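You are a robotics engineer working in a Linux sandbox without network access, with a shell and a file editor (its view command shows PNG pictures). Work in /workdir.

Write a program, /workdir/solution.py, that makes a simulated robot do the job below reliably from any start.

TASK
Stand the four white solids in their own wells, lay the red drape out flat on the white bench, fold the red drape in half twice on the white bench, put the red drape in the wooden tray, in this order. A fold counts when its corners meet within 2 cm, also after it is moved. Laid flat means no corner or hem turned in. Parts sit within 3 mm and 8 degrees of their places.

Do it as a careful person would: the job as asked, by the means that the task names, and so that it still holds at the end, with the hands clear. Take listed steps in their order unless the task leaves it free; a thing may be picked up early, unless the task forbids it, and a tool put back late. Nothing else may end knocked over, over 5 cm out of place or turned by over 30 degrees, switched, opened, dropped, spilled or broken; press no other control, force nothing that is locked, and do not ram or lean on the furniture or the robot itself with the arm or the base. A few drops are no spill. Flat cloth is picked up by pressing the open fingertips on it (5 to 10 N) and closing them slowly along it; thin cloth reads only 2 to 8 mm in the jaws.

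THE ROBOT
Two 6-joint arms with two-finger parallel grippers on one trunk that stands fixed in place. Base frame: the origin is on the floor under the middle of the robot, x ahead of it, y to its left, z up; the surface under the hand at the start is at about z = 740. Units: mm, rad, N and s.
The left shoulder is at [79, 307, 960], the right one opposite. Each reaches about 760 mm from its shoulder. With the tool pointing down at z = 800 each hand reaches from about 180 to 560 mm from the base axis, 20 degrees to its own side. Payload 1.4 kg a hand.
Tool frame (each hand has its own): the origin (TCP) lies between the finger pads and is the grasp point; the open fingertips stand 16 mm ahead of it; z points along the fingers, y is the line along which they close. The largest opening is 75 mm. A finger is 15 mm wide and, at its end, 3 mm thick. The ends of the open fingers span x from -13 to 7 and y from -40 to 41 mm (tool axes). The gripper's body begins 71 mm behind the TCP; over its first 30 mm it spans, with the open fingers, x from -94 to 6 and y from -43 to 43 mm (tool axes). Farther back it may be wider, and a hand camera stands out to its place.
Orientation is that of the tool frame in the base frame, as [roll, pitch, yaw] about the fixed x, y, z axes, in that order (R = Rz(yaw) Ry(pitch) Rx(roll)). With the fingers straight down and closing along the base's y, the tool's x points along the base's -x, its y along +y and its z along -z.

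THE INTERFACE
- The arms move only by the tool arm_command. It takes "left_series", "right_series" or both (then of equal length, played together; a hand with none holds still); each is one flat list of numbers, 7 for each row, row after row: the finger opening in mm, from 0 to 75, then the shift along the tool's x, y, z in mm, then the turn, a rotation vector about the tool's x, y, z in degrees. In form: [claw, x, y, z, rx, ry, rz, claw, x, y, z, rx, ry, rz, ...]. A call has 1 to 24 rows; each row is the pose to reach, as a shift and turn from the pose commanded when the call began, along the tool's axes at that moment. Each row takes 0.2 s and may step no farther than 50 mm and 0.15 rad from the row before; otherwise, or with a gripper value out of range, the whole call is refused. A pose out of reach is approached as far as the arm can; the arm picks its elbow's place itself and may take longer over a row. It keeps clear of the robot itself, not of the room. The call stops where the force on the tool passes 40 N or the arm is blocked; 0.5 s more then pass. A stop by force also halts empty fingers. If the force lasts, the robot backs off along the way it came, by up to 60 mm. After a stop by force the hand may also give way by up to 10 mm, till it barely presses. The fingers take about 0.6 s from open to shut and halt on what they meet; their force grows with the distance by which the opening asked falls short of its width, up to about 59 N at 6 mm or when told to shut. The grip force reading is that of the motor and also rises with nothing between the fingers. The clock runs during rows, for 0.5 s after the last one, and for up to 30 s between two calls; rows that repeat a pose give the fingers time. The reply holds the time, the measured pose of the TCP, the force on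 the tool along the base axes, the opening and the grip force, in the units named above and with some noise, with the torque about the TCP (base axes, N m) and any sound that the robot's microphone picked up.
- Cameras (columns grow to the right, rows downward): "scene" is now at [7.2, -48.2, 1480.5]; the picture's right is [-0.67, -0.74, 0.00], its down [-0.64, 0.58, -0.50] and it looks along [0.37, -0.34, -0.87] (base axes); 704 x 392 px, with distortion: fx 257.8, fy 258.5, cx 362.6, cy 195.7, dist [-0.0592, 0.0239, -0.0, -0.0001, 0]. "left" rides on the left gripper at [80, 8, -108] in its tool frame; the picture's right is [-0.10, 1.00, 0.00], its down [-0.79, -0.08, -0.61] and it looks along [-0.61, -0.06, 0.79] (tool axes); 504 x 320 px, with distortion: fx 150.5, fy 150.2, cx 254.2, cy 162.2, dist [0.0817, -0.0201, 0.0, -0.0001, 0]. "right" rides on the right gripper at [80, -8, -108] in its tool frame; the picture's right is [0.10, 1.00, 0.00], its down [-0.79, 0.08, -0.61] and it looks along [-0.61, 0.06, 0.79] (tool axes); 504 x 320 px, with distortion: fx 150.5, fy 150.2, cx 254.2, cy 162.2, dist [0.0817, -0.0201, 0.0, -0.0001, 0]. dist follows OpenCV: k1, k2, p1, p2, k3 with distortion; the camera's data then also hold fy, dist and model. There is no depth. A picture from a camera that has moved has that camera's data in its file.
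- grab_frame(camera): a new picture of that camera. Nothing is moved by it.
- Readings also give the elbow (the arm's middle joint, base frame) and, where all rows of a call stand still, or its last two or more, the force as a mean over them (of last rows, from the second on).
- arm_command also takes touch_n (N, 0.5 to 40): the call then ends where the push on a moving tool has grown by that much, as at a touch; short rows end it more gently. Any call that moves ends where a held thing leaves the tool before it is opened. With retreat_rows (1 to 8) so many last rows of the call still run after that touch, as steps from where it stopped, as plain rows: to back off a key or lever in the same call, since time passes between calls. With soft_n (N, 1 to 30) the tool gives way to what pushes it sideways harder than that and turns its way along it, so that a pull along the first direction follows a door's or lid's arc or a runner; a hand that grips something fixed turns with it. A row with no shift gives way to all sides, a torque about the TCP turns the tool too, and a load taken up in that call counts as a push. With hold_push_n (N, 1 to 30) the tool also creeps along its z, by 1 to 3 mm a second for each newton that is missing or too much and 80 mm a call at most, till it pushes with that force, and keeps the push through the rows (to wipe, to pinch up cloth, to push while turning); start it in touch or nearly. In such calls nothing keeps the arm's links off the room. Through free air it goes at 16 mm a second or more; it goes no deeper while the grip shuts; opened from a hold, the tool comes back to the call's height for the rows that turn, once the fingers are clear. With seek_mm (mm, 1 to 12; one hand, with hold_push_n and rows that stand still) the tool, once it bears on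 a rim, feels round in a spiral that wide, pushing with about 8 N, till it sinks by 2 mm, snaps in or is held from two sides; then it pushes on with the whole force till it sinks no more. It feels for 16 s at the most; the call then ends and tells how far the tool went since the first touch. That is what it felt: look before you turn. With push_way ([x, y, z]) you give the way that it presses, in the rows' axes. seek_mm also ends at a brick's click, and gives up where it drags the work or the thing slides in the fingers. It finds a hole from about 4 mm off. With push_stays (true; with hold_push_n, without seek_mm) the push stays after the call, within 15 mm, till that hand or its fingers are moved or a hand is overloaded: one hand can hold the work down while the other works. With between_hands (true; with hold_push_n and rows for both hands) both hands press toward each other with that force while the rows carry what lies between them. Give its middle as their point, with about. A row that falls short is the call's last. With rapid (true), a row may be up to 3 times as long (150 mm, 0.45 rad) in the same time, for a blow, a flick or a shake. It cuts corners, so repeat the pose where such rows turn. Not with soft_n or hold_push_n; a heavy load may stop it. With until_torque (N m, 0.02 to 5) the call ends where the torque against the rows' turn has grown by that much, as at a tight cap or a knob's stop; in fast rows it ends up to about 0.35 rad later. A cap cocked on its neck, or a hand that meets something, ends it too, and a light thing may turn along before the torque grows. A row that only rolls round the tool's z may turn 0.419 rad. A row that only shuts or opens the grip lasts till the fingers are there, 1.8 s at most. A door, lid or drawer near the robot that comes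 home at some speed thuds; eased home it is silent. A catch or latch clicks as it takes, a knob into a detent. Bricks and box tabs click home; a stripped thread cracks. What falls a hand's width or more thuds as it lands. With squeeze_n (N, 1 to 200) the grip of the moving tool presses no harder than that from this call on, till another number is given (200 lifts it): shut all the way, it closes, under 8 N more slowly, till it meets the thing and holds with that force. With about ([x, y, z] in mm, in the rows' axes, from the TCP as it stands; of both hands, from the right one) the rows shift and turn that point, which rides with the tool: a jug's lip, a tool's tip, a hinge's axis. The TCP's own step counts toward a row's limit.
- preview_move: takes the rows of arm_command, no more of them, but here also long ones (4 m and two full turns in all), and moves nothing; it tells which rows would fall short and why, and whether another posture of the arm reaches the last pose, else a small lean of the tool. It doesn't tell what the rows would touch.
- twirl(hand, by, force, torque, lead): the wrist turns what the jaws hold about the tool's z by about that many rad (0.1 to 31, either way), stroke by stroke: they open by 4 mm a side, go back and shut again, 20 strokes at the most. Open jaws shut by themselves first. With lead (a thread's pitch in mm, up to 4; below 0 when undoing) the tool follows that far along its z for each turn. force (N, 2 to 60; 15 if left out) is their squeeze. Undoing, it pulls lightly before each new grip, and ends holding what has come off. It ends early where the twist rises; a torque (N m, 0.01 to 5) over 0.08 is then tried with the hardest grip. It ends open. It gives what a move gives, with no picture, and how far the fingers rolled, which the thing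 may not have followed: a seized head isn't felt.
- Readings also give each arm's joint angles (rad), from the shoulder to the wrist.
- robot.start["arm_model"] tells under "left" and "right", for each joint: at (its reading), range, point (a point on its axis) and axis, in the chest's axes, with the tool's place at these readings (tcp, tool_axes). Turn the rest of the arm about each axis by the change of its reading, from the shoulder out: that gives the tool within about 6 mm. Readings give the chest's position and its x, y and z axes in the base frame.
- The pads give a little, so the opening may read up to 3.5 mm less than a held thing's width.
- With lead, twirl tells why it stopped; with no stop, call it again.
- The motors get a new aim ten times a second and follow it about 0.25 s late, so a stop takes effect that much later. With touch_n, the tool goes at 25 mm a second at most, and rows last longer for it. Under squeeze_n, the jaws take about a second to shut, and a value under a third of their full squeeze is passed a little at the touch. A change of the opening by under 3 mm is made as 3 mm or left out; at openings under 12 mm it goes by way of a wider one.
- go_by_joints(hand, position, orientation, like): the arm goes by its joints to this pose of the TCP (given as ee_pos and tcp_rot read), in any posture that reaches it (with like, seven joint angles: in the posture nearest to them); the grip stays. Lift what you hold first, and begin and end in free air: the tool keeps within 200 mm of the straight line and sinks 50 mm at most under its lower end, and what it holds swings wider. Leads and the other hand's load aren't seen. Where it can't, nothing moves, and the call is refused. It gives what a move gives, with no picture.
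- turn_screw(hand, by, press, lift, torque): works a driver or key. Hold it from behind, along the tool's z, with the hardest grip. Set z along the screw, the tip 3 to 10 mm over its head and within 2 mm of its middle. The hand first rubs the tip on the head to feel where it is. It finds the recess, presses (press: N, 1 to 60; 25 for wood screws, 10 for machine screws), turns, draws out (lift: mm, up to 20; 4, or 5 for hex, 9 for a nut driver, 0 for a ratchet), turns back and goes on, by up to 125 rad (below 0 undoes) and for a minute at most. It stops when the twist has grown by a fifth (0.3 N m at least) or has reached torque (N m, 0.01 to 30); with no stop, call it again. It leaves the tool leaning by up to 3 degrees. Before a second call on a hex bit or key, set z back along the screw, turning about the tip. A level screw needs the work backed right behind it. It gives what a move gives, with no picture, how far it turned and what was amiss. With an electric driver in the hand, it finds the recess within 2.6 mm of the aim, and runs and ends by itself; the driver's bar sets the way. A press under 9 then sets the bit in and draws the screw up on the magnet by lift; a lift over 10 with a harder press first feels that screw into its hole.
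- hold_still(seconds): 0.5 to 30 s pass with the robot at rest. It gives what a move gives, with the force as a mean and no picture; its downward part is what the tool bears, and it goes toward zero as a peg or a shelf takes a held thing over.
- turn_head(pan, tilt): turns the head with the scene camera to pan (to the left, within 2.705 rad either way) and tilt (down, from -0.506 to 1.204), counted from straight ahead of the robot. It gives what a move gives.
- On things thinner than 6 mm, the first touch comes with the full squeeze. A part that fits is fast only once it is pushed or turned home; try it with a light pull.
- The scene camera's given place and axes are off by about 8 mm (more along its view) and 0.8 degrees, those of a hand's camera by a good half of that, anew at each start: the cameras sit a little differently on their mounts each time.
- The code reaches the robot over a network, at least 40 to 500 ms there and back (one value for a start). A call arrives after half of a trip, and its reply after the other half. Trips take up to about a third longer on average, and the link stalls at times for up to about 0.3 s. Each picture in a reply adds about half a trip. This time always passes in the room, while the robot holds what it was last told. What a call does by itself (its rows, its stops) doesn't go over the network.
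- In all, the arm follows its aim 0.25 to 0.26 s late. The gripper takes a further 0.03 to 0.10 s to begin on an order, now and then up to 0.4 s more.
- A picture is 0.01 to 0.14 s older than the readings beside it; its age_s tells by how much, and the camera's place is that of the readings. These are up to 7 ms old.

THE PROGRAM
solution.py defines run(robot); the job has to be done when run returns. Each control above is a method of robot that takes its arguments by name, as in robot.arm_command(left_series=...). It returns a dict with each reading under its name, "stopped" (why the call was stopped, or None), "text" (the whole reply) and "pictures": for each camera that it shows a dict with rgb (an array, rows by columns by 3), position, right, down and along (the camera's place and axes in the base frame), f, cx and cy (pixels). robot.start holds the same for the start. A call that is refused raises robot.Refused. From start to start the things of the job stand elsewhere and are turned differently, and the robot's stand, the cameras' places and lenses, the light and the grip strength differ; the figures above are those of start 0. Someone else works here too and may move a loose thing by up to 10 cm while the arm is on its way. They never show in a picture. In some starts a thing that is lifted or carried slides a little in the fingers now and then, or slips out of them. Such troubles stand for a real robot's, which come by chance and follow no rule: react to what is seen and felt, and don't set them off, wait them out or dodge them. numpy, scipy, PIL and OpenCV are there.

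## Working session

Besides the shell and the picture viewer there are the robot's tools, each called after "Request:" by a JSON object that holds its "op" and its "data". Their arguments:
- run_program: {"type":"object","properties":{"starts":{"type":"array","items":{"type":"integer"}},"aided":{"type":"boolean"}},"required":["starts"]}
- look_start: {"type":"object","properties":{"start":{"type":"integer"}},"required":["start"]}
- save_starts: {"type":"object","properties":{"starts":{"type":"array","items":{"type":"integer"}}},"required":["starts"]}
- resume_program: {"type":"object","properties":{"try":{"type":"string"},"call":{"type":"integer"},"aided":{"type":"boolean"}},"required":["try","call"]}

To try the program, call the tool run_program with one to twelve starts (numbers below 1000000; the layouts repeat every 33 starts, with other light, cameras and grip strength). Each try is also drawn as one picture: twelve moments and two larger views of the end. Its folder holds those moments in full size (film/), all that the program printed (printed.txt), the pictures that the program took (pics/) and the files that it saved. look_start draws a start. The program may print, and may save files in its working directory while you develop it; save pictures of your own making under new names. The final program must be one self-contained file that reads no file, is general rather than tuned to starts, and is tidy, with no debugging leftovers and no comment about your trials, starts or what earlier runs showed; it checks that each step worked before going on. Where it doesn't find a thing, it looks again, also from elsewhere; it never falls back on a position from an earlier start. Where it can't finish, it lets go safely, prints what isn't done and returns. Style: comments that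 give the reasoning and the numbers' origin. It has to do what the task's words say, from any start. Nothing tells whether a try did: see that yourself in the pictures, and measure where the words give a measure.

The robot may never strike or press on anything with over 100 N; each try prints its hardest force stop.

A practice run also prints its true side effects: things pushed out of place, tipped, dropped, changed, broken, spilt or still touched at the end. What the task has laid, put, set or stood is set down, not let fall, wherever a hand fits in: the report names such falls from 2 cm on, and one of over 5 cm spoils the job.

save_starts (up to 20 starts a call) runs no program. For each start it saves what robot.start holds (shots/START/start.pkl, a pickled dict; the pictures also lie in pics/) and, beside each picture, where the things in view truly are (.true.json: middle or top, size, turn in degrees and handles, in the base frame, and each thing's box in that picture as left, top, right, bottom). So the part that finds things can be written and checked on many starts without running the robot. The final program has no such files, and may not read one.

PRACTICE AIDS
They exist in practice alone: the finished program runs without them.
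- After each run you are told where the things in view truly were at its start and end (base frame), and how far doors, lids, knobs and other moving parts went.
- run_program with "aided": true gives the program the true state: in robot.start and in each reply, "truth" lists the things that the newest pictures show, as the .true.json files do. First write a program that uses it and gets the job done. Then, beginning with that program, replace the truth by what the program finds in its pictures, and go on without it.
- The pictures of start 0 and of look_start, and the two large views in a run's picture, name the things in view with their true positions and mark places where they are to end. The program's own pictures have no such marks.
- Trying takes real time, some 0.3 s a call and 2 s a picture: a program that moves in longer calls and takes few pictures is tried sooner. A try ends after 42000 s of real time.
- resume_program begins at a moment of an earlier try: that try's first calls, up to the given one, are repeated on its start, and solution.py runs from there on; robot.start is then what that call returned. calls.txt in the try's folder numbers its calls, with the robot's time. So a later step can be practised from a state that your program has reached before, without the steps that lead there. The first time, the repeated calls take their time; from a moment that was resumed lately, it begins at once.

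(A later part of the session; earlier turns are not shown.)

View /workdir/v/starts1.jpg

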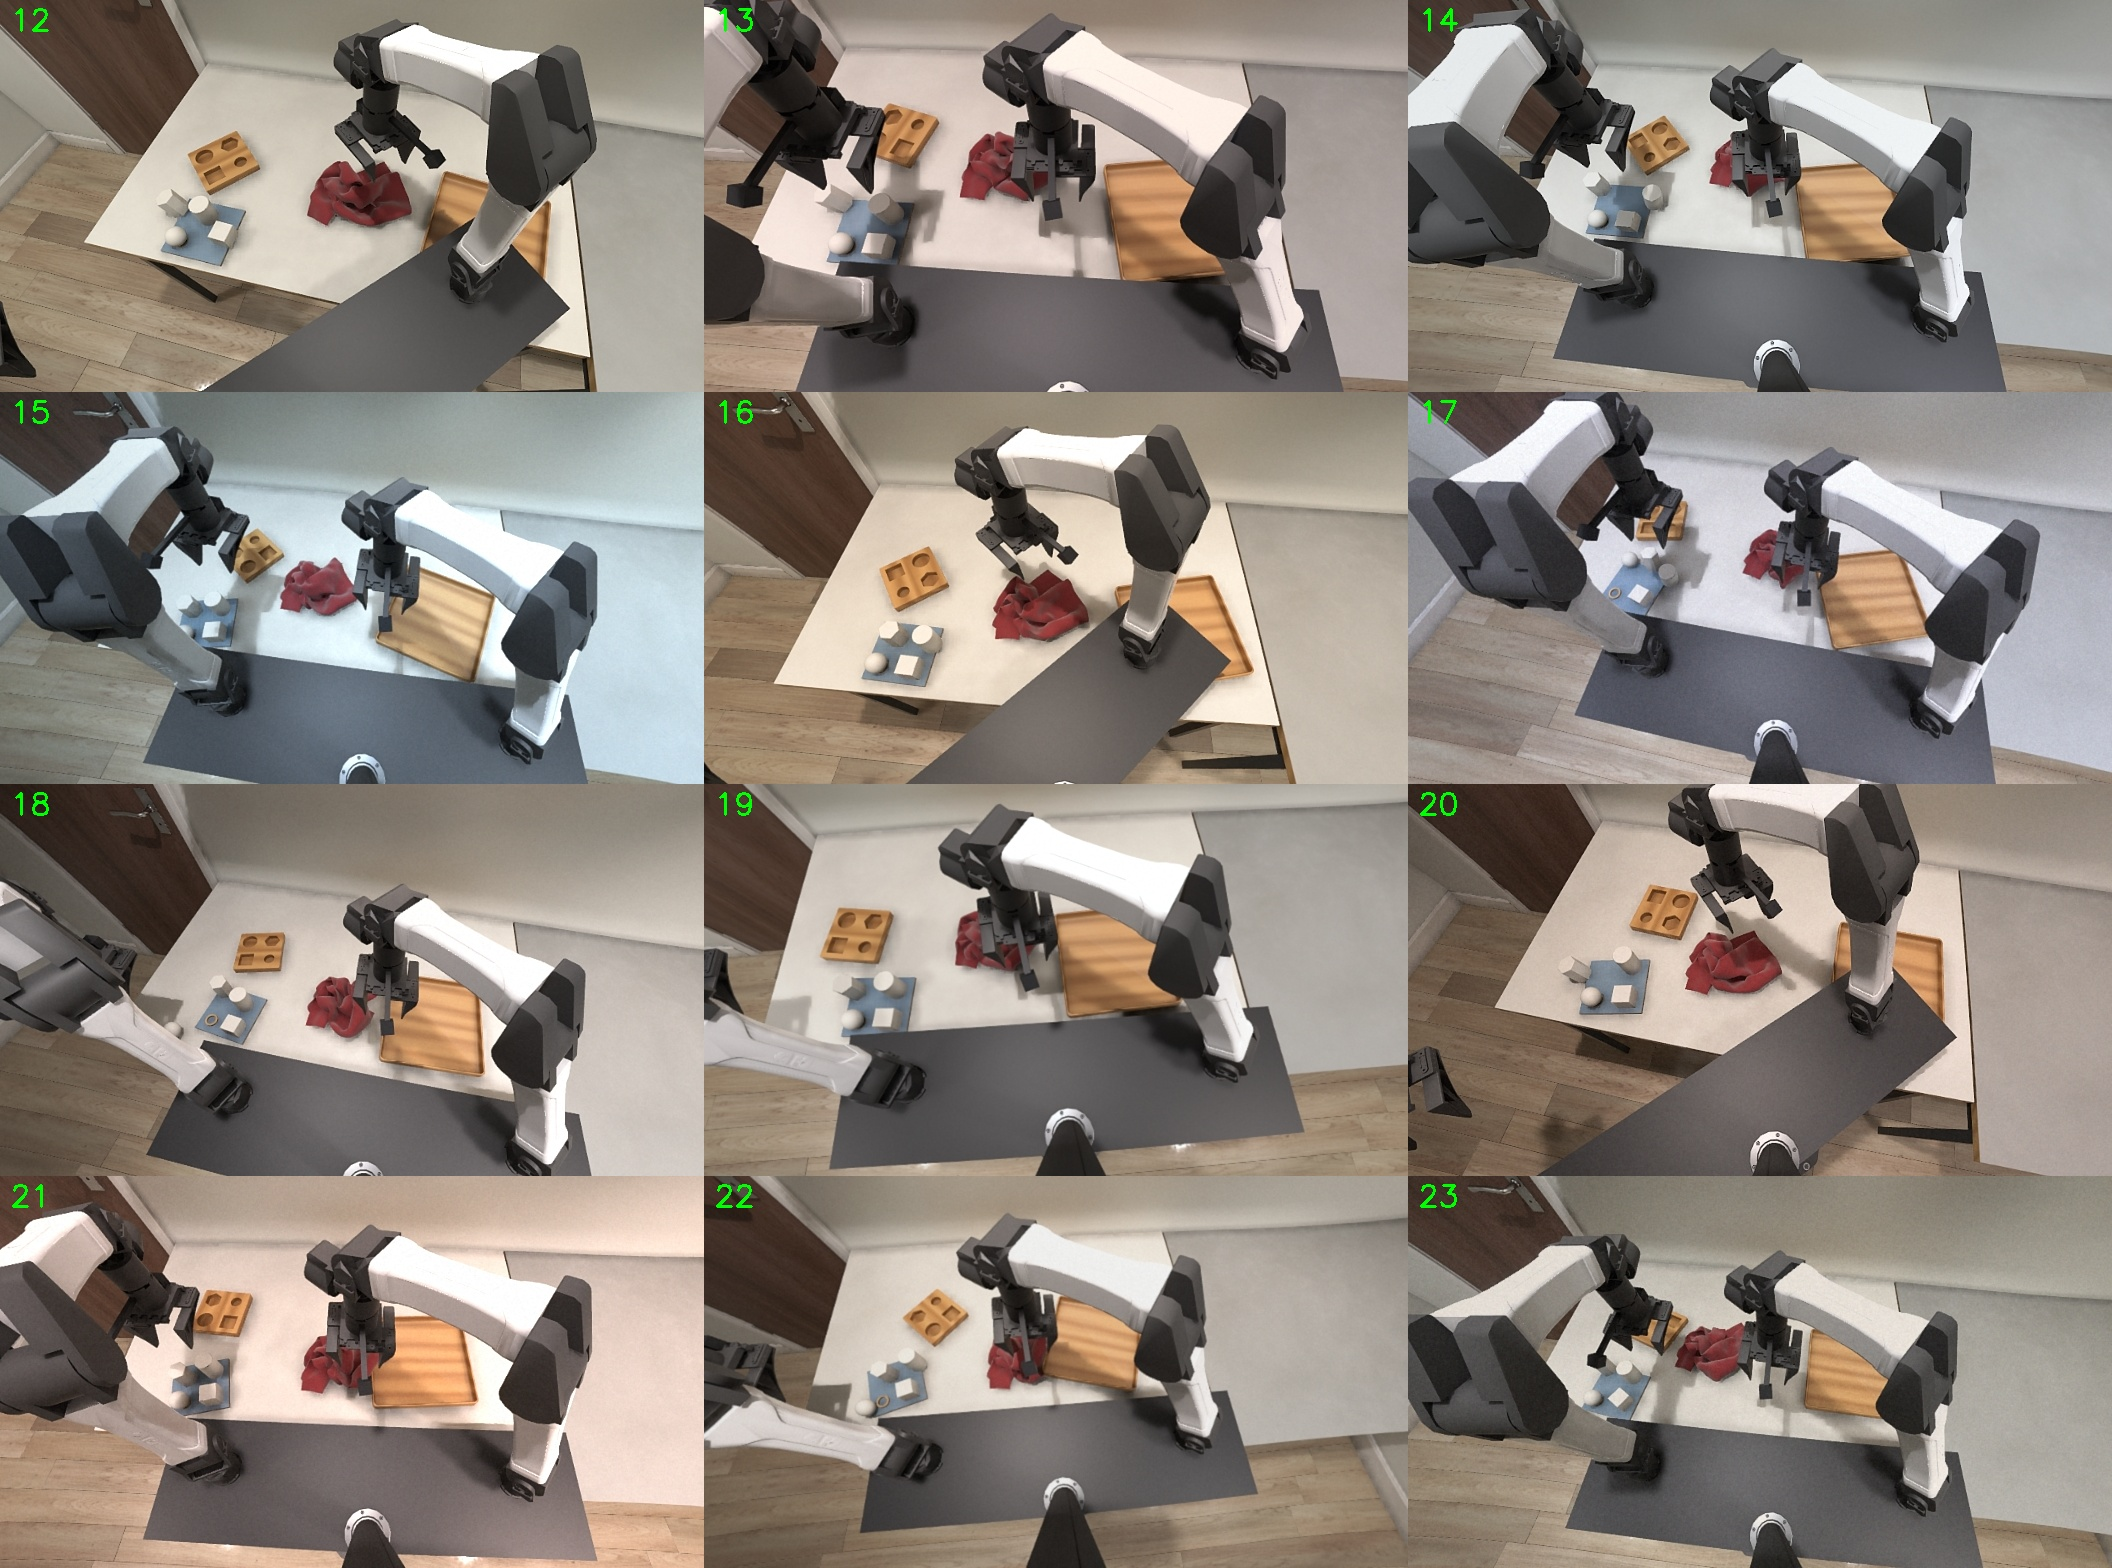

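```bash
cd /workdir && python3 - <<'E'
import importlib.metadata as m
print(sorted((d.metadata['Name'],d.version) for d in m.distributions()))
import pickle,numpy as np,json
from scipy.spatial.transform import Rotation as Rot
np.set_printoptions(precision=2,suppress=True)
for s in (0,1,5):
  d=pickle.load(open(f'shots/{s}/start.pkl','rb'))
  for h in ('left','right'):
    m=d['arm_model'][h]
    P=np.array(m['point']);A=np.array(m['axis']);t=np.array(m['tcp']);R=np.array(m['tool_axes']).T
    for j in range(7):
        if j==2: continue
        r=Rot.from_rotvec(-m['at'][j]*A[j]/np.linalg.norm(A[j])).as_matrix()
        for k in range(j+1,7):
            P[k]=P[j]+r@(P[k]-P[j]);A[k]=r@A[k]
        t=P[j]+r@(t-P[j]);R=r@R
    if s==0: print(h,'\n',np.hstack([P,A]))
    print(t,R.ravel())
for s in range(33):
    d=pickle.load(open(f'shots/{s}/start.pkl','rb'))
    print(s,[(c,p['rgb'].shape[:2],p['f'],p['cx'],p['cy'],p['dist'][:2].tolist()) for c,p in d['pictures'].items() if c!='left'],d['pictures']['scene']['position'])
print([t for t in json.load(open('shots/2/pics/000_scene.true.json'))['things'] if 'tray' in t['name']])
E
```

```text
[('PyOpenGL', '3.1.10'), ('absl-py', '2.2.2'), ('etils', '1.12.0'), ('fsspec', '2024.12.0'), ('glfw', '2.10.0'), ('importlib_resources', '6.4.4'), ('mujoco', '3.10.0'), ('numpy', '2.3.5'), ('opencv-python-headless', '4.12.0.88'), ('pillow', '12.3.0'), ('scipy', '1.16.1'), ('typing_extensions', '4.15.0'), ('zipp', '3.21.0')]
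left 
 [[ 60.   300.   -40.9    0.     0.    -1.  ]
 [ 79.98 300.03   0.    -0.     1.     0.  ]
 [ 79.98 300.03   0.     0.     0.     0.  ]
 [ 79.98 299.98 263.95  -0.     1.    -0.  ]
 [ 19.92 299.99 508.96  -0.     1.    -0.  ]
 [-19.58 300.03 582.95  -1.     0.     0.  ]
 [ 19.89 264.71 582.9    0.     1.     0.  ]]
[ 63.92 133.69 582.96] [ 1. -0. -0. -0.  0. -1. -0.  1. -0.]
right 
 [[  60.   -300.    -40.9     0.      0.      1.  ]
 [  79.99 -299.97   -0.     -0.      1.      0.  ]
 [  79.99 -299.97   -0.      0.      0.      0.  ]
 [  80.   -299.99  264.04   -0.      1.     -0.  ]
 [  20.05 -300.02  509.04   -0.      1.     -0.  ]
 [ -19.44 -300.06  583.04    1.      0.     -0.  ]
 [  20.04 -264.75  582.98   -0.      1.      0.  ]]
[  64.03 -133.7   582.98] [ 1. -0. -0.  0. -0.  1. -0. -1.  0.]
[ 64.09 133.7  583.  ] [ 1.  0.  0.  0. -0. -1. -0.  1. -0.]
[  63.99 -133.78  582.97] [ 1. -0. -0.  0.  0.  1. -0. -1.  0.]
[ 64.01 133.64 583.04] [ 1. -0.  0.  0.  0. -1.  0.  1.  0.]
[  64.08 -133.7   582.99] [ 1. -0.  0. -0.  0.  1. -0. -1.  0.]
0 [('scene', (392, 704), 257.8, 362.6, 195.7, [-0.0592, 0.0239]), ('right', (320, 504), 150.5, 254.2, 162.2, [0.0817, -0.0201])] [   7.2  -48.2 1480.5]
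1 [('scene', (392, 704), 270.4, 362.6, 195.7, [-0.0592, 0.0239]), ('right', (320, 504), 150.5, 254.2, 162.2, [0.0817, -0.0201])] [  18.9   10.3 1475. ]
2 [('scene', (392, 704), 297.2, 362.6, 195.7, [-0.0592, 0.0239]), ('right', (320, 504), 150.5, 254.2, 162.2, [0.0817, -0.0201])] [  22.1   14.5 1478.3]
3 [('scene', (392, 704), 307.8, 362.6, 195.7, [-0.0592, 0.0239]), ('right', (320, 504), 150.5, 254.2, 162.2, [0.0817, -0.0201])] [  13.7    1.2 1470.4]
4 [('scene', (392, 704), 323.0, 362.6, 195.7, [-0.0592, 0.0239]), ('right', (320, 504), 150.5, 254.2, 162.2, [0.0817, -0.0201])] [   0.1  -38.  1470.4]
5 [('scene', (392, 704), 254.7, 362.6, 195.7, [-0.0592, 0.0239]), ('right', (320, 504), 150.5, 254.2, 162.2, [0.0817, -0.0201])] [  19.6    7.2 1475.2]
6 [('scene', (392, 704), 320.0, 362.6, 195.7, [-0.0592, 0.0239]), ('right', (320, 504), 150.5, 254.2, 162.2, [0.0817, -0.0201])] [  19.2    7.6 1474.9]
7 [('scene', (392, 704), 328.7, 362.6, 195.7, [-0.0592, 0.0239]), ('right', (320, 504), 150.5, 254.2, 162.2, [0.0817, -0.0201])] [   1.3  -42.2 1473. ]
8 [('scene', (392, 704), 312.3, 362.6, 195.7, [-0.0592, 0.0239]), ('right', (320, 504), 150.5, 254.2, 162.2, [0.0817, -0.0201])] [  12.9   25.8 1473.9]
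9 [('scene', (392, 704), 262.6, 362.6, 195.7, [-0.0592, 0.0239]), ('right', (320, 504), 150.5, 254.2, 162.2, [0.0817, -0.0201])] [  20.3    1.9 1475.5]
10 [('scene', (392, 704), 267.8, 362.6, 195.7, [-0.0592, 0.0239]), ('right', (320, 504), 150.5, 254.2, 162.2, [0.0817, -0.0201])] [  16.5   14.1 1473.7]
11 [('scene', (392, 704), 320.4, 362.6, 195.7, [-0.0592, 0.0239]), ('right', (320, 504), 150.5, 254.2, 162.2, [0.0817, -0.0201])] [  11.8   23.9 1472.5]
12 [('scene', (392, 704), 334.3, 362.6, 195.7, [-0.0592, 0.0239]), ('right', (320, 504), 150.5, 254.2, 162.2, [0.0817, -0.0201])] [  16.6  -39.4 1482.6]
13 [('scene', (392, 704), 344.6, 362.6, 195.7, [-0.0592, 0.0239]), ('right', (320, 504), 150.5, 254.2, 162.2, [0.0817, -0.0201])] [  20.3    4.7 1475.6]
14 [('scene', (392, 704), 286.0, 362.6, 195.7, [-0.0592, 0.0239]), ('right', (320, 504), 150.5, 254.2, 162.2, [0.0817, -0.0201])] [  18.4    5.5 1474.1]
15 [('scene', (392, 704), 275.1, 362.6, 195.7, [-0.0592, 0.0239]), ('right', (320, 504), 150.5, 254.2, 162.2, [0.0817, -0.0201])] [  24.4    9.1 1479.6]
16 [('scene', (392, 704), 311.9, 362.6, 195.7, [-0.0592, 0.0239]), ('right', (320, 504), 150.5, 254.2, 162.2, [0.0817, -0.0201])] [   9.6  -47.2 1481.6]
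17 [('scene', (392, 704), 267.5, 362.6, 195.7, [-0.0592, 0.0239]), ('right', (320, 504), 150.5, 254.2, 162.2, [0.0817, -0.0201])] [  18.2   11.6 1474.6]
18 [('scene', (392, 704), 274.2, 362.6, 195.7, [-0.0592, 0.0239]), ('right', (320, 504), 150.5, 254.2, 162.2, [0.0817, -0.0201])] [  26.3   14.6 1482.4]
19 [('scene', (392, 704), 318.3, 362.6, 195.7, [-0.0592, 0.0239]), ('right', (320, 504), 150.5, 254.2, 162.2, [0.0817, -0.0201])] [  18.2   -3.9 1458.2]
20 [('scene', (392, 704), 317.4, 362.6, 195.7, [-0.0592, 0.0239]), ('right', (320, 504), 150.5, 254.2, 162.2, [0.0817, -0.0201])] [   9.2  -37.3 1470.7]
21 [('scene', (392, 704), 285.7, 362.6, 195.7, [-0.0592, 0.0239]), ('right', (320, 504), 150.5, 254.2, 162.2, [0.0817, -0.0201])] [  17.6    2.7 1473.4]
22 [('scene', (392, 704), 255.1, 362.6, 195.7, [-0.0592, 0.0239]), ('right', (320, 504), 150.5, 254.2, 162.2, [0.0817, -0.0201])] [  13.5   -5.3 1470.4]
23 [('scene', (392, 704), 258.9, 362.6, 195.7, [-0.0592, 0.0239]), ('right', (320, 504), 150.5, 254.2, 162.2, [0.0817, -0.0201])] [  21.7    6.1 1476.9]
24 [('scene', (392, 704), 319.9, 362.6, 195.7, [-0.0592, 0.0239]), ('right', (320, 504), 150.5, 254.2, 162.2, [0.0817, -0.0201])] [  -1.7  -50.6 1476.3]
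25 [('scene', (392, 704), 306.3, 362.6, 195.7, [-0.0592, 0.0239]), ('right', (320, 504), 150.5, 254.2, 162.2, [0.0817, -0.0201])] [  17.7   16.2 1475. ]
26 [('scene', (392, 704), 310.5, 362.6, 195.7, [-0.0592, 0.0239]), ('right', (320, 504), 150.5, 254.2, 162.2, [0.0817, -0.0201])] [  17.    13.5 1474. ]
27 [('scene', (392, 704), 276.6, 362.6, 195.7, [-0.0592, 0.0239]), ('right', (320, 504), 150.5, 254.2, 162.2, [0.0817, -0.0201])] [  23.2    9.1 1478.5]
28 [('scene', (392, 704), 342.0, 362.6, 195.7, [-0.0592, 0.0239]), ('right', (320, 504), 150.5, 254.2, 162.2, [0.0817, -0.0201])] [  15.5   21.6 1474.5]
29 [('scene', (392, 704), 266.7, 362.6, 195.7, [-0.0592, 0.0239]), ('right', (320, 504), 150.5, 254.2, 162.2, [0.0817, -0.0201])] [  11.4   16.7 1470.4]
30 [('scene', (392, 704), 250.8, 362.6, 195.7, [-0.0592, 0.0239]), ('right', (320, 504), 150.5, 254.2, 162.2, [0.0817, -0.0201])] [   0.   -40.  1471.3]
31 [('scene', (392, 704), 310.7, 362.6, 195.7, [-0.0592, 0.0239]), ('right', (320, 504), 150.5, 254.2, 162.2, [0.0817, -0.0201])] [  19.7    3.8 1475. ]
32 [('scene', (392, 704), 313.9, 362.6, 195.7, [-0.0592, 0.0239]), ('right', (320, 504), 150.5, 254.2, 162.2, [0.0817, -0.0201])] [  18.2   11.7 1474.6]
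[{'name': 'drape tray', 'top': [363.0, -4.0, 745.0], 'size': [270.0, 270.0], 'yaw': -81.0}, {'name': 'wooden tray', 'centre': [363.0, -4.0, 754.0], 'size': [280.0, 280.0, 28.0], 'yaw': -81.0, 'tilt': 0, 'foot_top_z': [740.0, 768.0], 'box': [339, 165, 452, 265]}]
```

```bash
mkdir -p /workdir/src /workdir/tools && cd /workdir && cat > src/kin0.py <<'E'
import time
import numpy as np
import cv2
from scipy.spatial.transform import Rotation as Rot

SIDE = {"left": -1.0, "right": 1.0}
CHEST_Z = 960.0
LO = np.array([-2.58309, -1.53589, 0.03491, -1.53589, 0.03491, -2.05949])
HI = np.array([3.01942, 2.05949, 3.05433, 1.53589, 3.10669, 2.05949])

def rx(a): c, s = np.cos(a), np.sin(a); return np.array([[1, 0, 0], [0, c, -s], [0, s, c]])
def ry(a): c, s = np.cos(a), np.sin(a); return np.array([[c, 0, s], [0, 1, 0], [-s, 0, c]])
def rz(a): c, s = np.cos(a), np.sin(a); return np.array([[c, -s, 0], [s, c, 0], [0, 0, 1]])

def fk(hand, q):
    s = SIDE[hand]
    R = rz(s * q[0]); p = np.array([60, -300 * s, CHEST_Z]) + R @ [20, 0, 0]
    R = R @ ry(q[1]); p = p + R @ [0, 0, 264]
    R = R @ ry(q[2]); p = p + R @ [-60, 0, 245]
    R = R @ ry(q[3]); p = p + R @ [0, 0, 74]
    R = R @ rx(s * (q[4] - np.pi / 2)) @ rz(s * q[5])
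    return p + R @ [44, 0, 166.3], R

def ik(hand, p, R):
    s = SIDE[hand]
    w = p - R @ [44, 0, 166.3] - [60, -300 * s, CHEST_Z]
    a = np.arctan2(w[1], w[0])
    M = rz(-a) @ R
    q4 = np.arccos(np.clip(s * M[1, 2], -1, 1))
    phi = np.arctan2(M[0, 2], M[2, 2]) % (2 * np.pi)
    N = (ry(phi) @ rx(s * (q4 - np.pi / 2))).T @ M
    q5 = s * np.arctan2(N[1, 0], N[0, 0])
    r, z = np.hypot(w[0], w[1]) - 20 - 74 * np.sin(phi), w[2] - 74 * np.cos(phi)
    l1, l2, d = 264.0, np.hypot(60, 245), np.hypot(r, z)
    c = (d * d - l1 * l1 - l2 * l2) / (2 * l1 * l2)
    if abs(c) > 1: return None
    e = np.arccos(c)
    q1 = np.arctan2(r, z) - np.arctan2(l2 * np.sin(e), l1 + l2 * np.cos(e))
    q2 = e + np.arctan2(60, 245)
    return np.array([s * a, q1, q2, phi - q1 - q2, q4, q5])

def tool(yaw, lean=0.0):
    return rz(yaw) @ ry(np.pi - lean)

class Bot:
    def __init__(self, robot):
        self.r = robot; self.last = robot.start
        self.cmd = {h: self.read(h) for h in SIDE}
        self.claw = {h: 75.0 for h in SIDE}
    def read(self, h):
        return np.array(self.last[h + "_ee_pos"], float), Rot.from_euler("xyz", self.last[h + "_tcp_rot"]).as_matrix()
    def rows(self, h, path):
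        p0, R0 = self.cmd[h]; out = []
        for p, R, c in path:
            out += [float(c), *map(float, R0.T @ (p - p0)), *map(float, np.degrees(Rot.from_matrix(R0.T @ R).as_rotvec()))]
        return out
    def move(self, goals, step=40, turn=0.14, hold=0, n=None, **kw):
        N = n or 1; G = {}
        for h, g in goals.items():
            p0, R0 = self.cmd[h]
            p = p0 if g[0] is None else np.array(g[0], float); R = R0 if g[1] is None else g[1]
            c = g[2] if len(g) > 2 else self.claw[h]
            rv = Rot.from_matrix(R0.T @ R).as_rotvec()
            G[h] = (p0, R0, p, rv, self.claw[h], c)
            N = max(N, int(np.ceil(np.linalg.norm(p - p0) / step)), int(np.ceil(np.linalg.norm(rv) / turn)))
        ts = [(i + 1) / N for i in range(N)] + [1.0] * hold
        for k in range(0, len(ts), 24):
            paths = {h: [(p0 + t * (p - p0), R0 @ Rot.from_rotvec(t * rv).as_matrix(), c0 + t * (c - c0)) for t in ts[k:k + 24]] for h, (p0, R0, p, rv, c0, c) in G.items()}
            self.last = self.r.arm_command(**{h + "_series": self.rows(h, paths[h]) for h in paths}, **kw)
            for h in paths:
                self.cmd[h] = paths[h][-1][:2]; self.claw[h] = paths[h][-1][2]
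            if self.last["stopped"]:
                print("STOPPED", self.last["stopped"])
                for h in paths: self.cmd[h] = self.read(h)
                break
        return self.last
E
cat > src/e1.py <<'E'

def run(robot):
    b = Bot(robot)
    t0 = time.time()
    print([m for m in dir(robot) if not m.startswith('_')])
    r = robot.preview_move(left_series=[75, 0, 0, 0, 0, 0, 0]); print(r)
    r = robot.preview_move(left_series=[75, -500, 0, 0, 0, 0, 0]); print(r)
    r = b.move({"left": ([150, 560, 1000], tool(1.0)), "right": ([200, -520, 1000], tool(-1.0))})
    print(time.time() - t0, r["text"], r.keys(), list(r["pictures"]))
    r = robot.grab_frame(camera="scene"); print(time.time() - t0, r["text"], r.keys())
    th = {t["name"]: t for t in r["truth"]}
    print(th["red drape"])
    hc = np.array(th["wooden holder"]["centre"]); bc = np.array(th["parts board"]["centre"])
    r = robot.go_by_joints(hand="left", position=[hc[0], hc[1], 900.0], orientation=list(Rot.from_matrix(tool(0.4, 0.3)).as_euler("xyz")))
    print(time.time() - t0, r["text"])
    b.cmd["left"] = (np.array([hc[0], hc[1], 900.0]), tool(0.4, 0.3))
    robot.grab_frame(camera="left")
    r = b.move({"left": ([hc[0], hc[1], 820], tool(0.4, 0.3))}); print(r["text"])
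    robot.grab_frame(camera="left")
    r = b.move({"left": ([hc[0], hc[1], 900], tool(0.4, 0.3))})
    r = b.move({"left": ([bc[0] + 50, bc[1] + 30, 880], tool(0.5, 0))}); print(r["text"])
    robot.grab_frame(camera="left")
    c = np.array(th["red drape"]["own_corners"][1])
    r = b.move({"left": ([c[0] + 10, c[1] - 10, 880], tool(0, 0))})
    robot.grab_frame(camera="left")
    r = b.move({"left": ([c[0] + 10, c[1] - 10, 780], tool(0, 0), 40)}); print(time.time() - t0, r["text"])
    robot.grab_frame(camera="left")
    r = b.move({"left": ([c[0] + 10, c[1] - 10, 735], tool(0, 0), 40)}, step=3, touch_n=5); print(time.time() - t0, r["text"])
    r = b.move({"left": (None, None, 40)}, n=3); print(time.time() - t0, r["text"])
    robot.grab_frame(camera="left")
    r = b.move({"left": (None, None, 0)}, n=10, hold=3, hold_push_n=6); print(time.time() - t0, r["text"])
    robot.grab_frame(camera="left")
    r = b.move({"left": ([c[0] + 50, c[1] - 40, 950], tool(0, 0.3))}); print(time.time() - t0, r["text"])
    r = robot.grab_frame(camera="scene"); print([t for t in r["truth"] if t["name"] == "red drape"])
    r = b.move({"left": ([450, 100, 1250], tool(-0.5, 1.3))}, hold=8); print(time.time() - t0, r["text"])
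    r = robot.grab_frame(camera="scene"); print([t for t in r["truth"] if t["name"] == "red drape"])
    robot.grab_frame(camera="left")
    robot.grab_frame(camera="right")
    print(time.time() - t0)
E
cat src/kin0.py src/e1.py > solution.py; python3 - <<'E'
exec(open('/workdir/src/kin0.py').read())
import pickle
d=pickle.load(open('/workdir/shots/1/start.pkl','rb'))
for h in SIDE:
    q=np.delete(d[h+'_joint angles'],2); p,R=fk(h,q); print(p,d[h+'_ee_pos'],Rot.from_matrix(R).as_euler('xyz'),d[h+'_tcp_rot'],ik(h,p,R)-q)
E
```

```text
[156.38590184 535.70288232 998.89372252] [156.2, 535.6, 998.8] [ 3.14073387 -0.00792245 -3.13260152] [-3.14, -0.009, -3.133] [ 0.00000000e+00  1.21430643e-17  2.22044605e-16 -8.88178420e-16
  0.00000000e+00  0.00000000e+00]
[266.23933096  43.06205939 964.76103947] [266.4, 43.4, 964.7] [ 3.13764386e+00  7.35503808e-04 -3.12359088e+00] [3.136, 0.002, -3.124] [ 0.00000000e+00  8.88178420e-16 -1.11022302e-15  6.66133815e-16
  0.00000000e+00  1.11022302e-16]
```

Request:
{"op": "run_program", "data": {"starts": [3], "aided": true}}

```text
start 3: the program ran to its end; ended at 34 s after 26 calls; force stops 0; side effects: drape is still touched; picture: runs/004_start3/film.png
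truly, at the start (base frame, mm): wooden holder middle [518.0, 488.0, 752.0], turned 123.0 degrees; white cube middle [228.0, 381.0, 770.0], turned -77.0 degrees; white cylinder middle [336.0, 376.0, 783.0], turned 109.0 degrees; white six-sided prism middle [278.0, 503.0, 779.0], turned -68.0 degrees; white ball middle [209.0, 463.0, 774.0], turned -77.0 degrees; red drape middle [380.0, 122.0, 759.0], its own corners [[412.0, 154.0, 741.0], [303.0, 226.0, 741.0], [370.0, 54.0, 741.0], [491.0, 42.0, 741.0]], 25% lying open; white bench top [496.0, 140.0, 740.0], turned 90.0 degrees; drape tray top [343.0, -281.0, 745.0], turned -92.0 degrees; parts board middle [257.0, 431.0, 747.0], turned -77.0 degrees; wooden tray middle [343.0, -281.0, 754.0], turned -92.0 degrees
truly, at the end (base frame, mm): wooden holder middle [518.0, 488.0, 752.0], turned 123.0 degrees; white cube middle [228.0, 381.0, 770.0], turned -77.0 degrees; white cylinder middle [336.0, 376.0, 783.0], turned 109.0 degrees; white six-sided prism middle [278.0, 503.0, 779.0], turned -68.0 degrees; white ball middle [209.0, 463.0, 774.0], turned -77.0 degrees; red drape middle [465.0, 86.0, 997.0], its own corners [[458.0, 75.0, 872.0], [458.0, 108.0, 1229.0], [468.0, 70.0, 932.0], [496.0, 36.0, 748.0]], 14% lying open; white bench top [496.0, 140.0, 740.0], turned 90.0 degrees; drape tray top [343.0, -281.0, 745.0], turned -92.0 degrees; wooden tray middle [343.0, -281.0, 754.0], turned -92.0 degrees
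urn about the tool's z of: [2.443, -1.745]
chest position: [-0.0, -0.0, 960.1]
chest axes: [[1.0, 0.0, 0.0001], [0.0, 1.0, 0.0], [-0.0001, 0.0, 1.0]]
head pan, tilt: [0.019, 1.201]
46.42057776451111 t: 27.8
left_ee_pos: [359.6, 184.0, 932.5]
left_tcp_rot: [-3.122, 0.312, 3.133]
left_contact_force: [1.6, 0.8, -1.0]
left_wrist_torque: [-0.05, -0.07, -0.08]
left_width: 1.6
left_gripper_force: 50.6
left_joint angles: [0.37, 0.084, 0.0, 1.92, 0.838, 1.662, 0.344]
left_elbow: [99.0, 285.0, 1223.1]
right_ee_pos: [198.9, -517.7, 998.9]
right_tcp_rot: [-3.129, 0.007, 2.135]
right_contact_force: [-0.6, -0.4, 0.2]
right_wrist_torque: [0.03, 0.01, -0.01]
right_width: 75.0
right_gripper_force: 0.1
right_joint angles: [-0.997, 0.11, 0.0, 1.632, 1.393, 1.583, 0.01]
right_elbow: [86.9, -341.0, 1221.9]
left joints allow a turn about the tool's z of: [2.618, -1.745]
chest position: [0.1, -0.0, 960.1]
chest axes: [[1.0, 0.0, 0.0], [0.0, 1.0, 0.0], [0.0, 0.0, 1.0]]
head pan, tilt: [0.019, 1.201]
[{'name': 'red drape', 'centre': [386.0, 130.0, 781.0], 'corners': [[336.0, 232.0, 791.0], [312.0, -9.0, 755.0], [495.0, 45.0, 741.0], [417.0, 237.0, 753.0]], 'top_z': 944.0, 'own_corners': [[410.0, 174.0, 741.0], [364.0, 197.0, 907.0], [369.0, 52.0, 741.0], [495.0, 45.0, 741.0]], 'lies_open': 0.25}]
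58.86052441596985 t: 32.4
left_ee_pos: [445.4, 103.0, 1232.2]
left_tcp_rot: [-3.112, 1.265, 2.686]
left_contact_force: [-2.2, 1.3, -3.0]
left_mean force: [-3.07, 1.24, -3.67]
left_wrist_torque: [0.02, 0.17, 0.1]
left_width: 1.6
left_gripper_force: 50.5
left_joint angles: [0.464, -0.087, 0.0, 1.389, 0.574, 1.55, 0.003]
left_elbow: [57.2, 301.0, 1222.9]
right_ee_pos: [198.9, -517.7, 998.9]
right_tcp_rot: [-3.129, 0.007, 2.135]
right_contact_force: [-0.5, 0.4, -0.8]
right_mean force: [0.03, 0.23, -0.35]
right_wrist_torque: [-0.03, 0.0, -0.03]
right_width: 75.0
right_gripper_force: 0.1
right_joint angles: [-0.997, 0.11, 0.0, 1.632, 1.393, 1.583, 0.01]
right_elbow: [86.9, -341.0, 1221.9]
left joints allow a turn about the tool's z of: [2.094, -2.094]
chest position: [0.1, -0.0, 960.1]
chest axes: [[1.0, 0.0, 0.0], [0.0, 1.0, 0.0], [0.0, 0.0, 1.0]]
head pan, tilt: [0.019, 1.201]
[{'name': 'red drape', 'centre': [462.0, 86.0, 997.0], 'corners': [[368.0, 91.0, 919.0], [435.0, -7.0, 839.0], [537.0, 124.0, 823.0], [443.0, 162.0, 870.0]], 'top_z': 1257.0, 'own_corners': [[460.0, 75.0, 872.0], [458.0, 108.0, 1229.0], [467.0, 71.0, 932.0], [493.0, 32.0, 748.0]], 'lies_open': 0.13}]
63.294302463531494
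```

```bash
cd /workdir/runs/004_start3; ls . pics | tr '\n' ' '; cat calls.txt | cut -c1-150; grep -v -E '^(right_|chest|head|left_(elbow|wrist|joint)|left joints)' printed.txt | cut -c1-900 | head -90
```

```text
.: calls.txt film film.png pics printed.txt solution.py  pics: 000_left.json 000_left.png 000_right.json 000_right.png 000_scene.json 000_scene.png 004_scene.json 004_scene.png 006_left.json 006_left.png 008_left.json 008_left.png 012_left.json 012_left.png 014_left.json 014_left.png 016_left.json 016_left.png 020_left.json 020_left.png 023_left.json 023_left.png 025_scene.json 025_scene.png 027_scene.json 027_scene.png 028_left.json 028_left.png 029_right.json 029_right.png 1 0.2 s preview_move
2 0.4 s preview_move
3 4.0 s arm_command
4 4.3 s grab_frame
5 5.9 s go_by_joints
6 6.2 s grab_frame
7 7.4 s arm_command
8 7.7 s grab_frame
9 9.0 s arm_command
10 11.0 s arm_command
11 11.2 s grab_frame
12 13.6 s arm_command
13 13.8 s grab_frame
14 15.3 s arm_command
15 15.6 s grab_frame
16 19.1 s arm_command
17 20.4 s arm_command
18 20.7 s grab_frame
19 25.6 s arm_command
20 25.9 s grab_frame
21 27.8 s arm_command
22 28.1 s grab_frame
23 32.4 s arm_command
24 32.6 s grab_frame
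25 33.1 s grab_frame
26 33.5 s grab_frame
['Refused', 'start']
{'stopped': None, 'text': 'every row is in reach', 'every row is in reach': '', 'truth': [{'name': 'wooden holder', 'centre': [518.0, 488.0, 752.0], 'size': [150.0, 150.0, 24.0], 'yaw': 123.0, 'tilt': 0, 'foot_top_z': [740.0, 764.0]}, {'name': 'white cube', 'centre': [228.0, 381.0, 770.0], 'size': [44.0, 44.0, 44.0], 'yaw': -77.0, 'tilt': 0, 'foot_top_z': [748.0, 792.0]}, {'name': 'white cylinder', 'centre': [336.0, 376.0, 783.0], 'size': [48.0, 48.0, 70.0], 'yaw': 109.0, 'tilt': 0, 'foot_top_z': [748.0, 818.0]}, {'name': 'white six-sided prism', 'centre': [278.0, 503.0, 779.0], 'size': [51.0, 44.0, 62.0], 'yaw': -68.0, 'tilt': 0, 'foot_top_z': [748.0, 810.0]}, {'name': 'white ball', 'centre': [209.0, 463.0, 774.0], 'size': [48.0, 48.0, 48.0], 'yaw': -77.0, 'tilt': 0, 'foot_top_z': [750.0, 798.0]}, {'name': 'red drape', 'centre': [380.0, 122.0, 759.0], 'corners': [[303.0, 226.0, 741.0], 
{'stopped': None, 'text': 'left hand would fall short: row 1 (row 1: joint 4 at its end (1 is at the shoulder); short by 321.0 mm and 0.0 rad; no clear posture reaches the last pose from here)', 'left hand would fall short': 'row 1 (row 1: joint 4 at its end (1 is at the shoulder); short by 321.0 mm and 0.0 rad; no clear posture reaches the last pose from here)', 'truth': [{'name': 'wooden holder', 'centre': [518.0, 488.0, 752.0], 'size': [150.0, 150.0, 24.0], 'yaw': 123.0, 'tilt': 0, 'foot_top_z': [740.0, 764.0]}, {'name': 'white cube', 'centre': [228.0, 381.0, 770.0], 'size': [44.0, 44.0, 44.0], 'yaw': -77.0, 'tilt': 0, 'foot_top_z': [748.0, 792.0]}, {'name': 'white cylinder', 'centre': [336.0, 376.0, 783.0], 'size': [48.0, 48.0, 70.0], 'yaw': 109.0, 'tilt': 0, 'foot_top_z': [748.0, 818.0]}, {'name': 'white six-sided prism',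 'centre': [278.0, 503.0, 779.0], 'size': [51.0, 44.0, 62.0], 
2.341641426086426 t: 4.0
left_ee_pos: [149.4, 556.3, 1001.2]
left_tcp_rot: [3.135, 0.004, -2.178]
left_contact_force: [-2.0, -5.5, -3.2]
left_width: 75.0
left_gripper_force: 0.0
right joints allow a turn about the tool's z of: [2.094, -2.094]
3.0251779556274414 taken dict_keys(['stopped', 'text', 'taken', 'truth', 'pictures'])
{'name': 'red drape', 'centre': [380.0, 122.0, 759.0], 'corners': [[303.0, 226.0, 741.0], [324.0, -13.0, 750.0], [491.0, 42.0, 741.0], [456.0, 189.0, 748.0]], 'top_z': 808.0, 'own_corners': [[412.0, 154.0, 741.0], [303.0, 226.0, 741.0], [370.0, 54.0, 741.0], [491.0, 42.0, 741.0]], 'lies_open': 0.25}
4.077747583389282 t: 5.9
left_ee_pos: [511.4, 475.9, 899.4]
left_tcp_rot: [-3.141, 0.264, -2.785]
left_contact_force: [-7.2, -5.2, -1.3]
left_width: 75.0
left_gripper_force: 0.0
t: 7.4
left_ee_pos: [507.9, 482.1, 828.6]
left_tcp_rot: [-3.138, 0.262, -2.754]
left_contact_force: [-0.2, -1.4, 0.1]
left_width: 75.0
left_gripper_force: 0.0
t: 11.0
left_ee_pos: [307.9, 458.7, 876.2]
left_tcp_rot: [-3.138, -0.021, -2.628]
left_contact_force: [4.3, 2.0, 0.0]
left_width: 75.0
left_gripper_force: 0.0
12.806678295135498 t: 15.3
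left_ee_pos: [305.8, 218.1, 785.8]
left_tcp_rot: [-3.138, -0.028, 3.135]
left_contact_force: [0.7, 1.0, 1.9]
left_width: 39.9
left_gripper_force: 0.1
STOPPED stopped in row 13 (left hand): the force on the tool changed by as much as was asked; the commanded pose now lies on the row's line, as far along as the tool got
18.492778539657593 t: 19.1
left_ee_pos: [316.2, 214.8, 758.3]
left_tcp_rot: [-3.128, 0.007, 3.138]
left_contact_force: [0.1, -0.6, 3.4]
left_width: 39.9
left_gripper_force: 0.0
stopped in row 13 (left hand): the force on the tool changed by as much as was asked; the commanded pose now lies on the row's line, as far along as the tool got
22.564170360565186 t: 20.4
left_ee_pos: [316.2, 214.8, 758.4]
left_tcp_rot: [-3.128, 0.007, 3.138]
left_contact_force: [-0.5, 0.1, 1.3]
left_mean force: [0.29, 0.13, 1.87]
left_width: 39.9
left_gripper_force: 0.1
39.0478138923645 t: 25.6
left_ee_pos: [316.6, 213.3, 757.4]
left_tcp_rot: [-3.119, 0.007, 3.138]
left_contact_force: [-1.9, 1.1, 10.1]
left_mean force: [-1.89, 0.68, 8.26]
left_width: 1.6
left_gripper_force: 50.9
46.42057776451111 t: 27.8
left_ee_pos: [359.6, 184.0, 932.5]
left_tcp_rot: [-3.122, 0.312, 3.133]
left_contact_force: [1.6, 0.8, -1.0]
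left_width: 1.6
left_gripper_force: 50.6
[{'name': 'red drape', 'centre': [386.0, 130.0, 781.0], 'corners': [[336.0, 232.0, 791.0], [312.0, -9.0, 755.0], [495.0, 45.0, 741.0], [417.0, 237.0, 753.0]], 'top_z': 944.0, 'own_corners': [[410.0, 174.0, 741.0], [364.0, 197.0, 907.0], [369.0, 52.0, 741.0], [495.0, 45.0, 741.0]], 'lies_open': 0.25}]
58.86052441596985 t: 32.4
left_ee_pos: [445.4, 103.0, 1232.2]
left_tcp_rot: [-3.112, 1.265, 2.686]
left_contact_force: [-2.2, 1.3, -3.0]
left_mean force: [-3.07, 1.24, -3.67]
left_width: 1.6
left_gripper_force: 50.5
[{'name': 'red drape', 'centre': [462.0, 86.0, 997.0], 'corners': [[368.0, 91.0, 919.0], [435.0, -7.0, 839.0], [537.0, 124.0, 823.0], [443.0, 162.0, 870.0]], 'top_z': 1257.0, 'own_corners': [[460.0, 75.0, 872.0], [458.0, 108.0, 1229.0], [467.0, 71.0, 932.0], [493.0, 32.0, 748.0]], 'lies_open': 0.13}]
63.294302463531494
```

View /workdir/runs/004_start3/film.png

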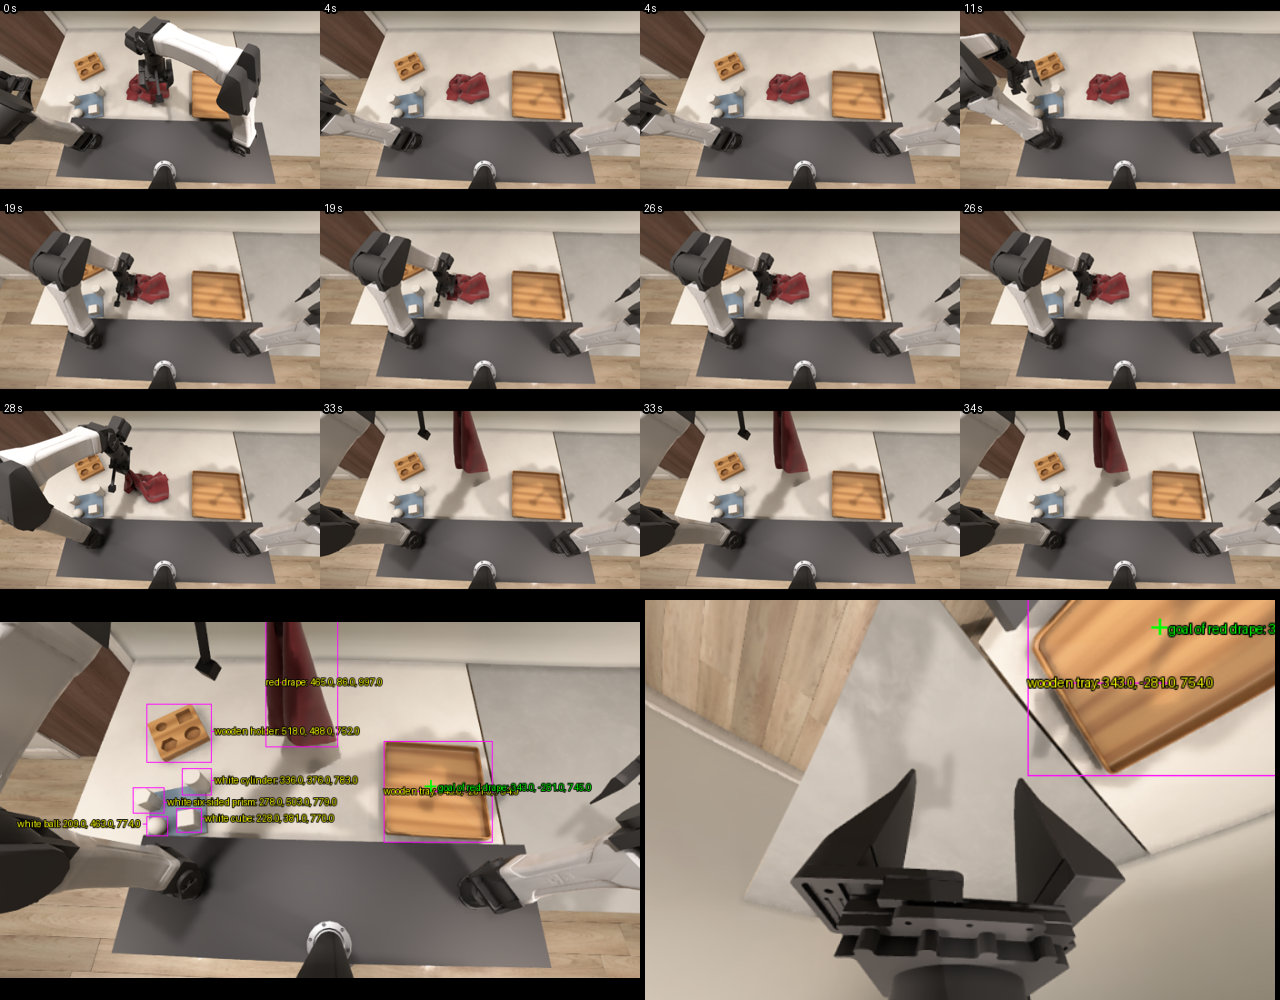

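```bash
cd /workdir && cat > tools/mont.py <<'E'
#!/usr/bin/env python3
"""mont.py out cols scale files... : a labelled montage"""
import sys,cv2,numpy as np,os
def mont(ims,cols,scale=1.0,labels=None):
    out=[]
    H=max(i.shape[0] for i in ims);W=max(i.shape[1] for i in ims)
    for k,im in enumerate(ims):
        if im.ndim==2: im=cv2.cvtColor(im,cv2.COLOR_GRAY2BGR)
        c=np.zeros((H,W,3),np.uint8);c[:im.shape[0],:im.shape[1]]=im
        if scale!=1: c=cv2.resize(c,None,fx=scale,fy=scale,interpolation=cv2.INTER_CUBIC if scale>1 else cv2.INTER_AREA)
        if labels: cv2.putText(c,labels[k],(4,14),0,0.45,(0,0,0),3);cv2.putText(c,labels[k],(4,14),0,0.45,(0,255,0),1)
        out.append(c)
    while len(out)%cols: out.append(np.zeros_like(out[0]))
    return np.vstack([np.hstack(out[i:i+cols]) for i in range(0,len(out),cols)])
if __name__=='__main__':
    fs=sys.argv[4:]
    cv2.imwrite(sys.argv[1],mont([cv2.imread(f) for f in fs],int(sys.argv[2]),float(sys.argv[3]),[f.replace('runs/','').replace('pics/','')[-34:] for f in fs]))
E
chmod +x tools/mont.py; tools/mont.py v/a.jpg 3 1.3 runs/004_start3/pics/0{06,08,12,14,16,20,23,28}_left.png
```

```text
(no output)
```

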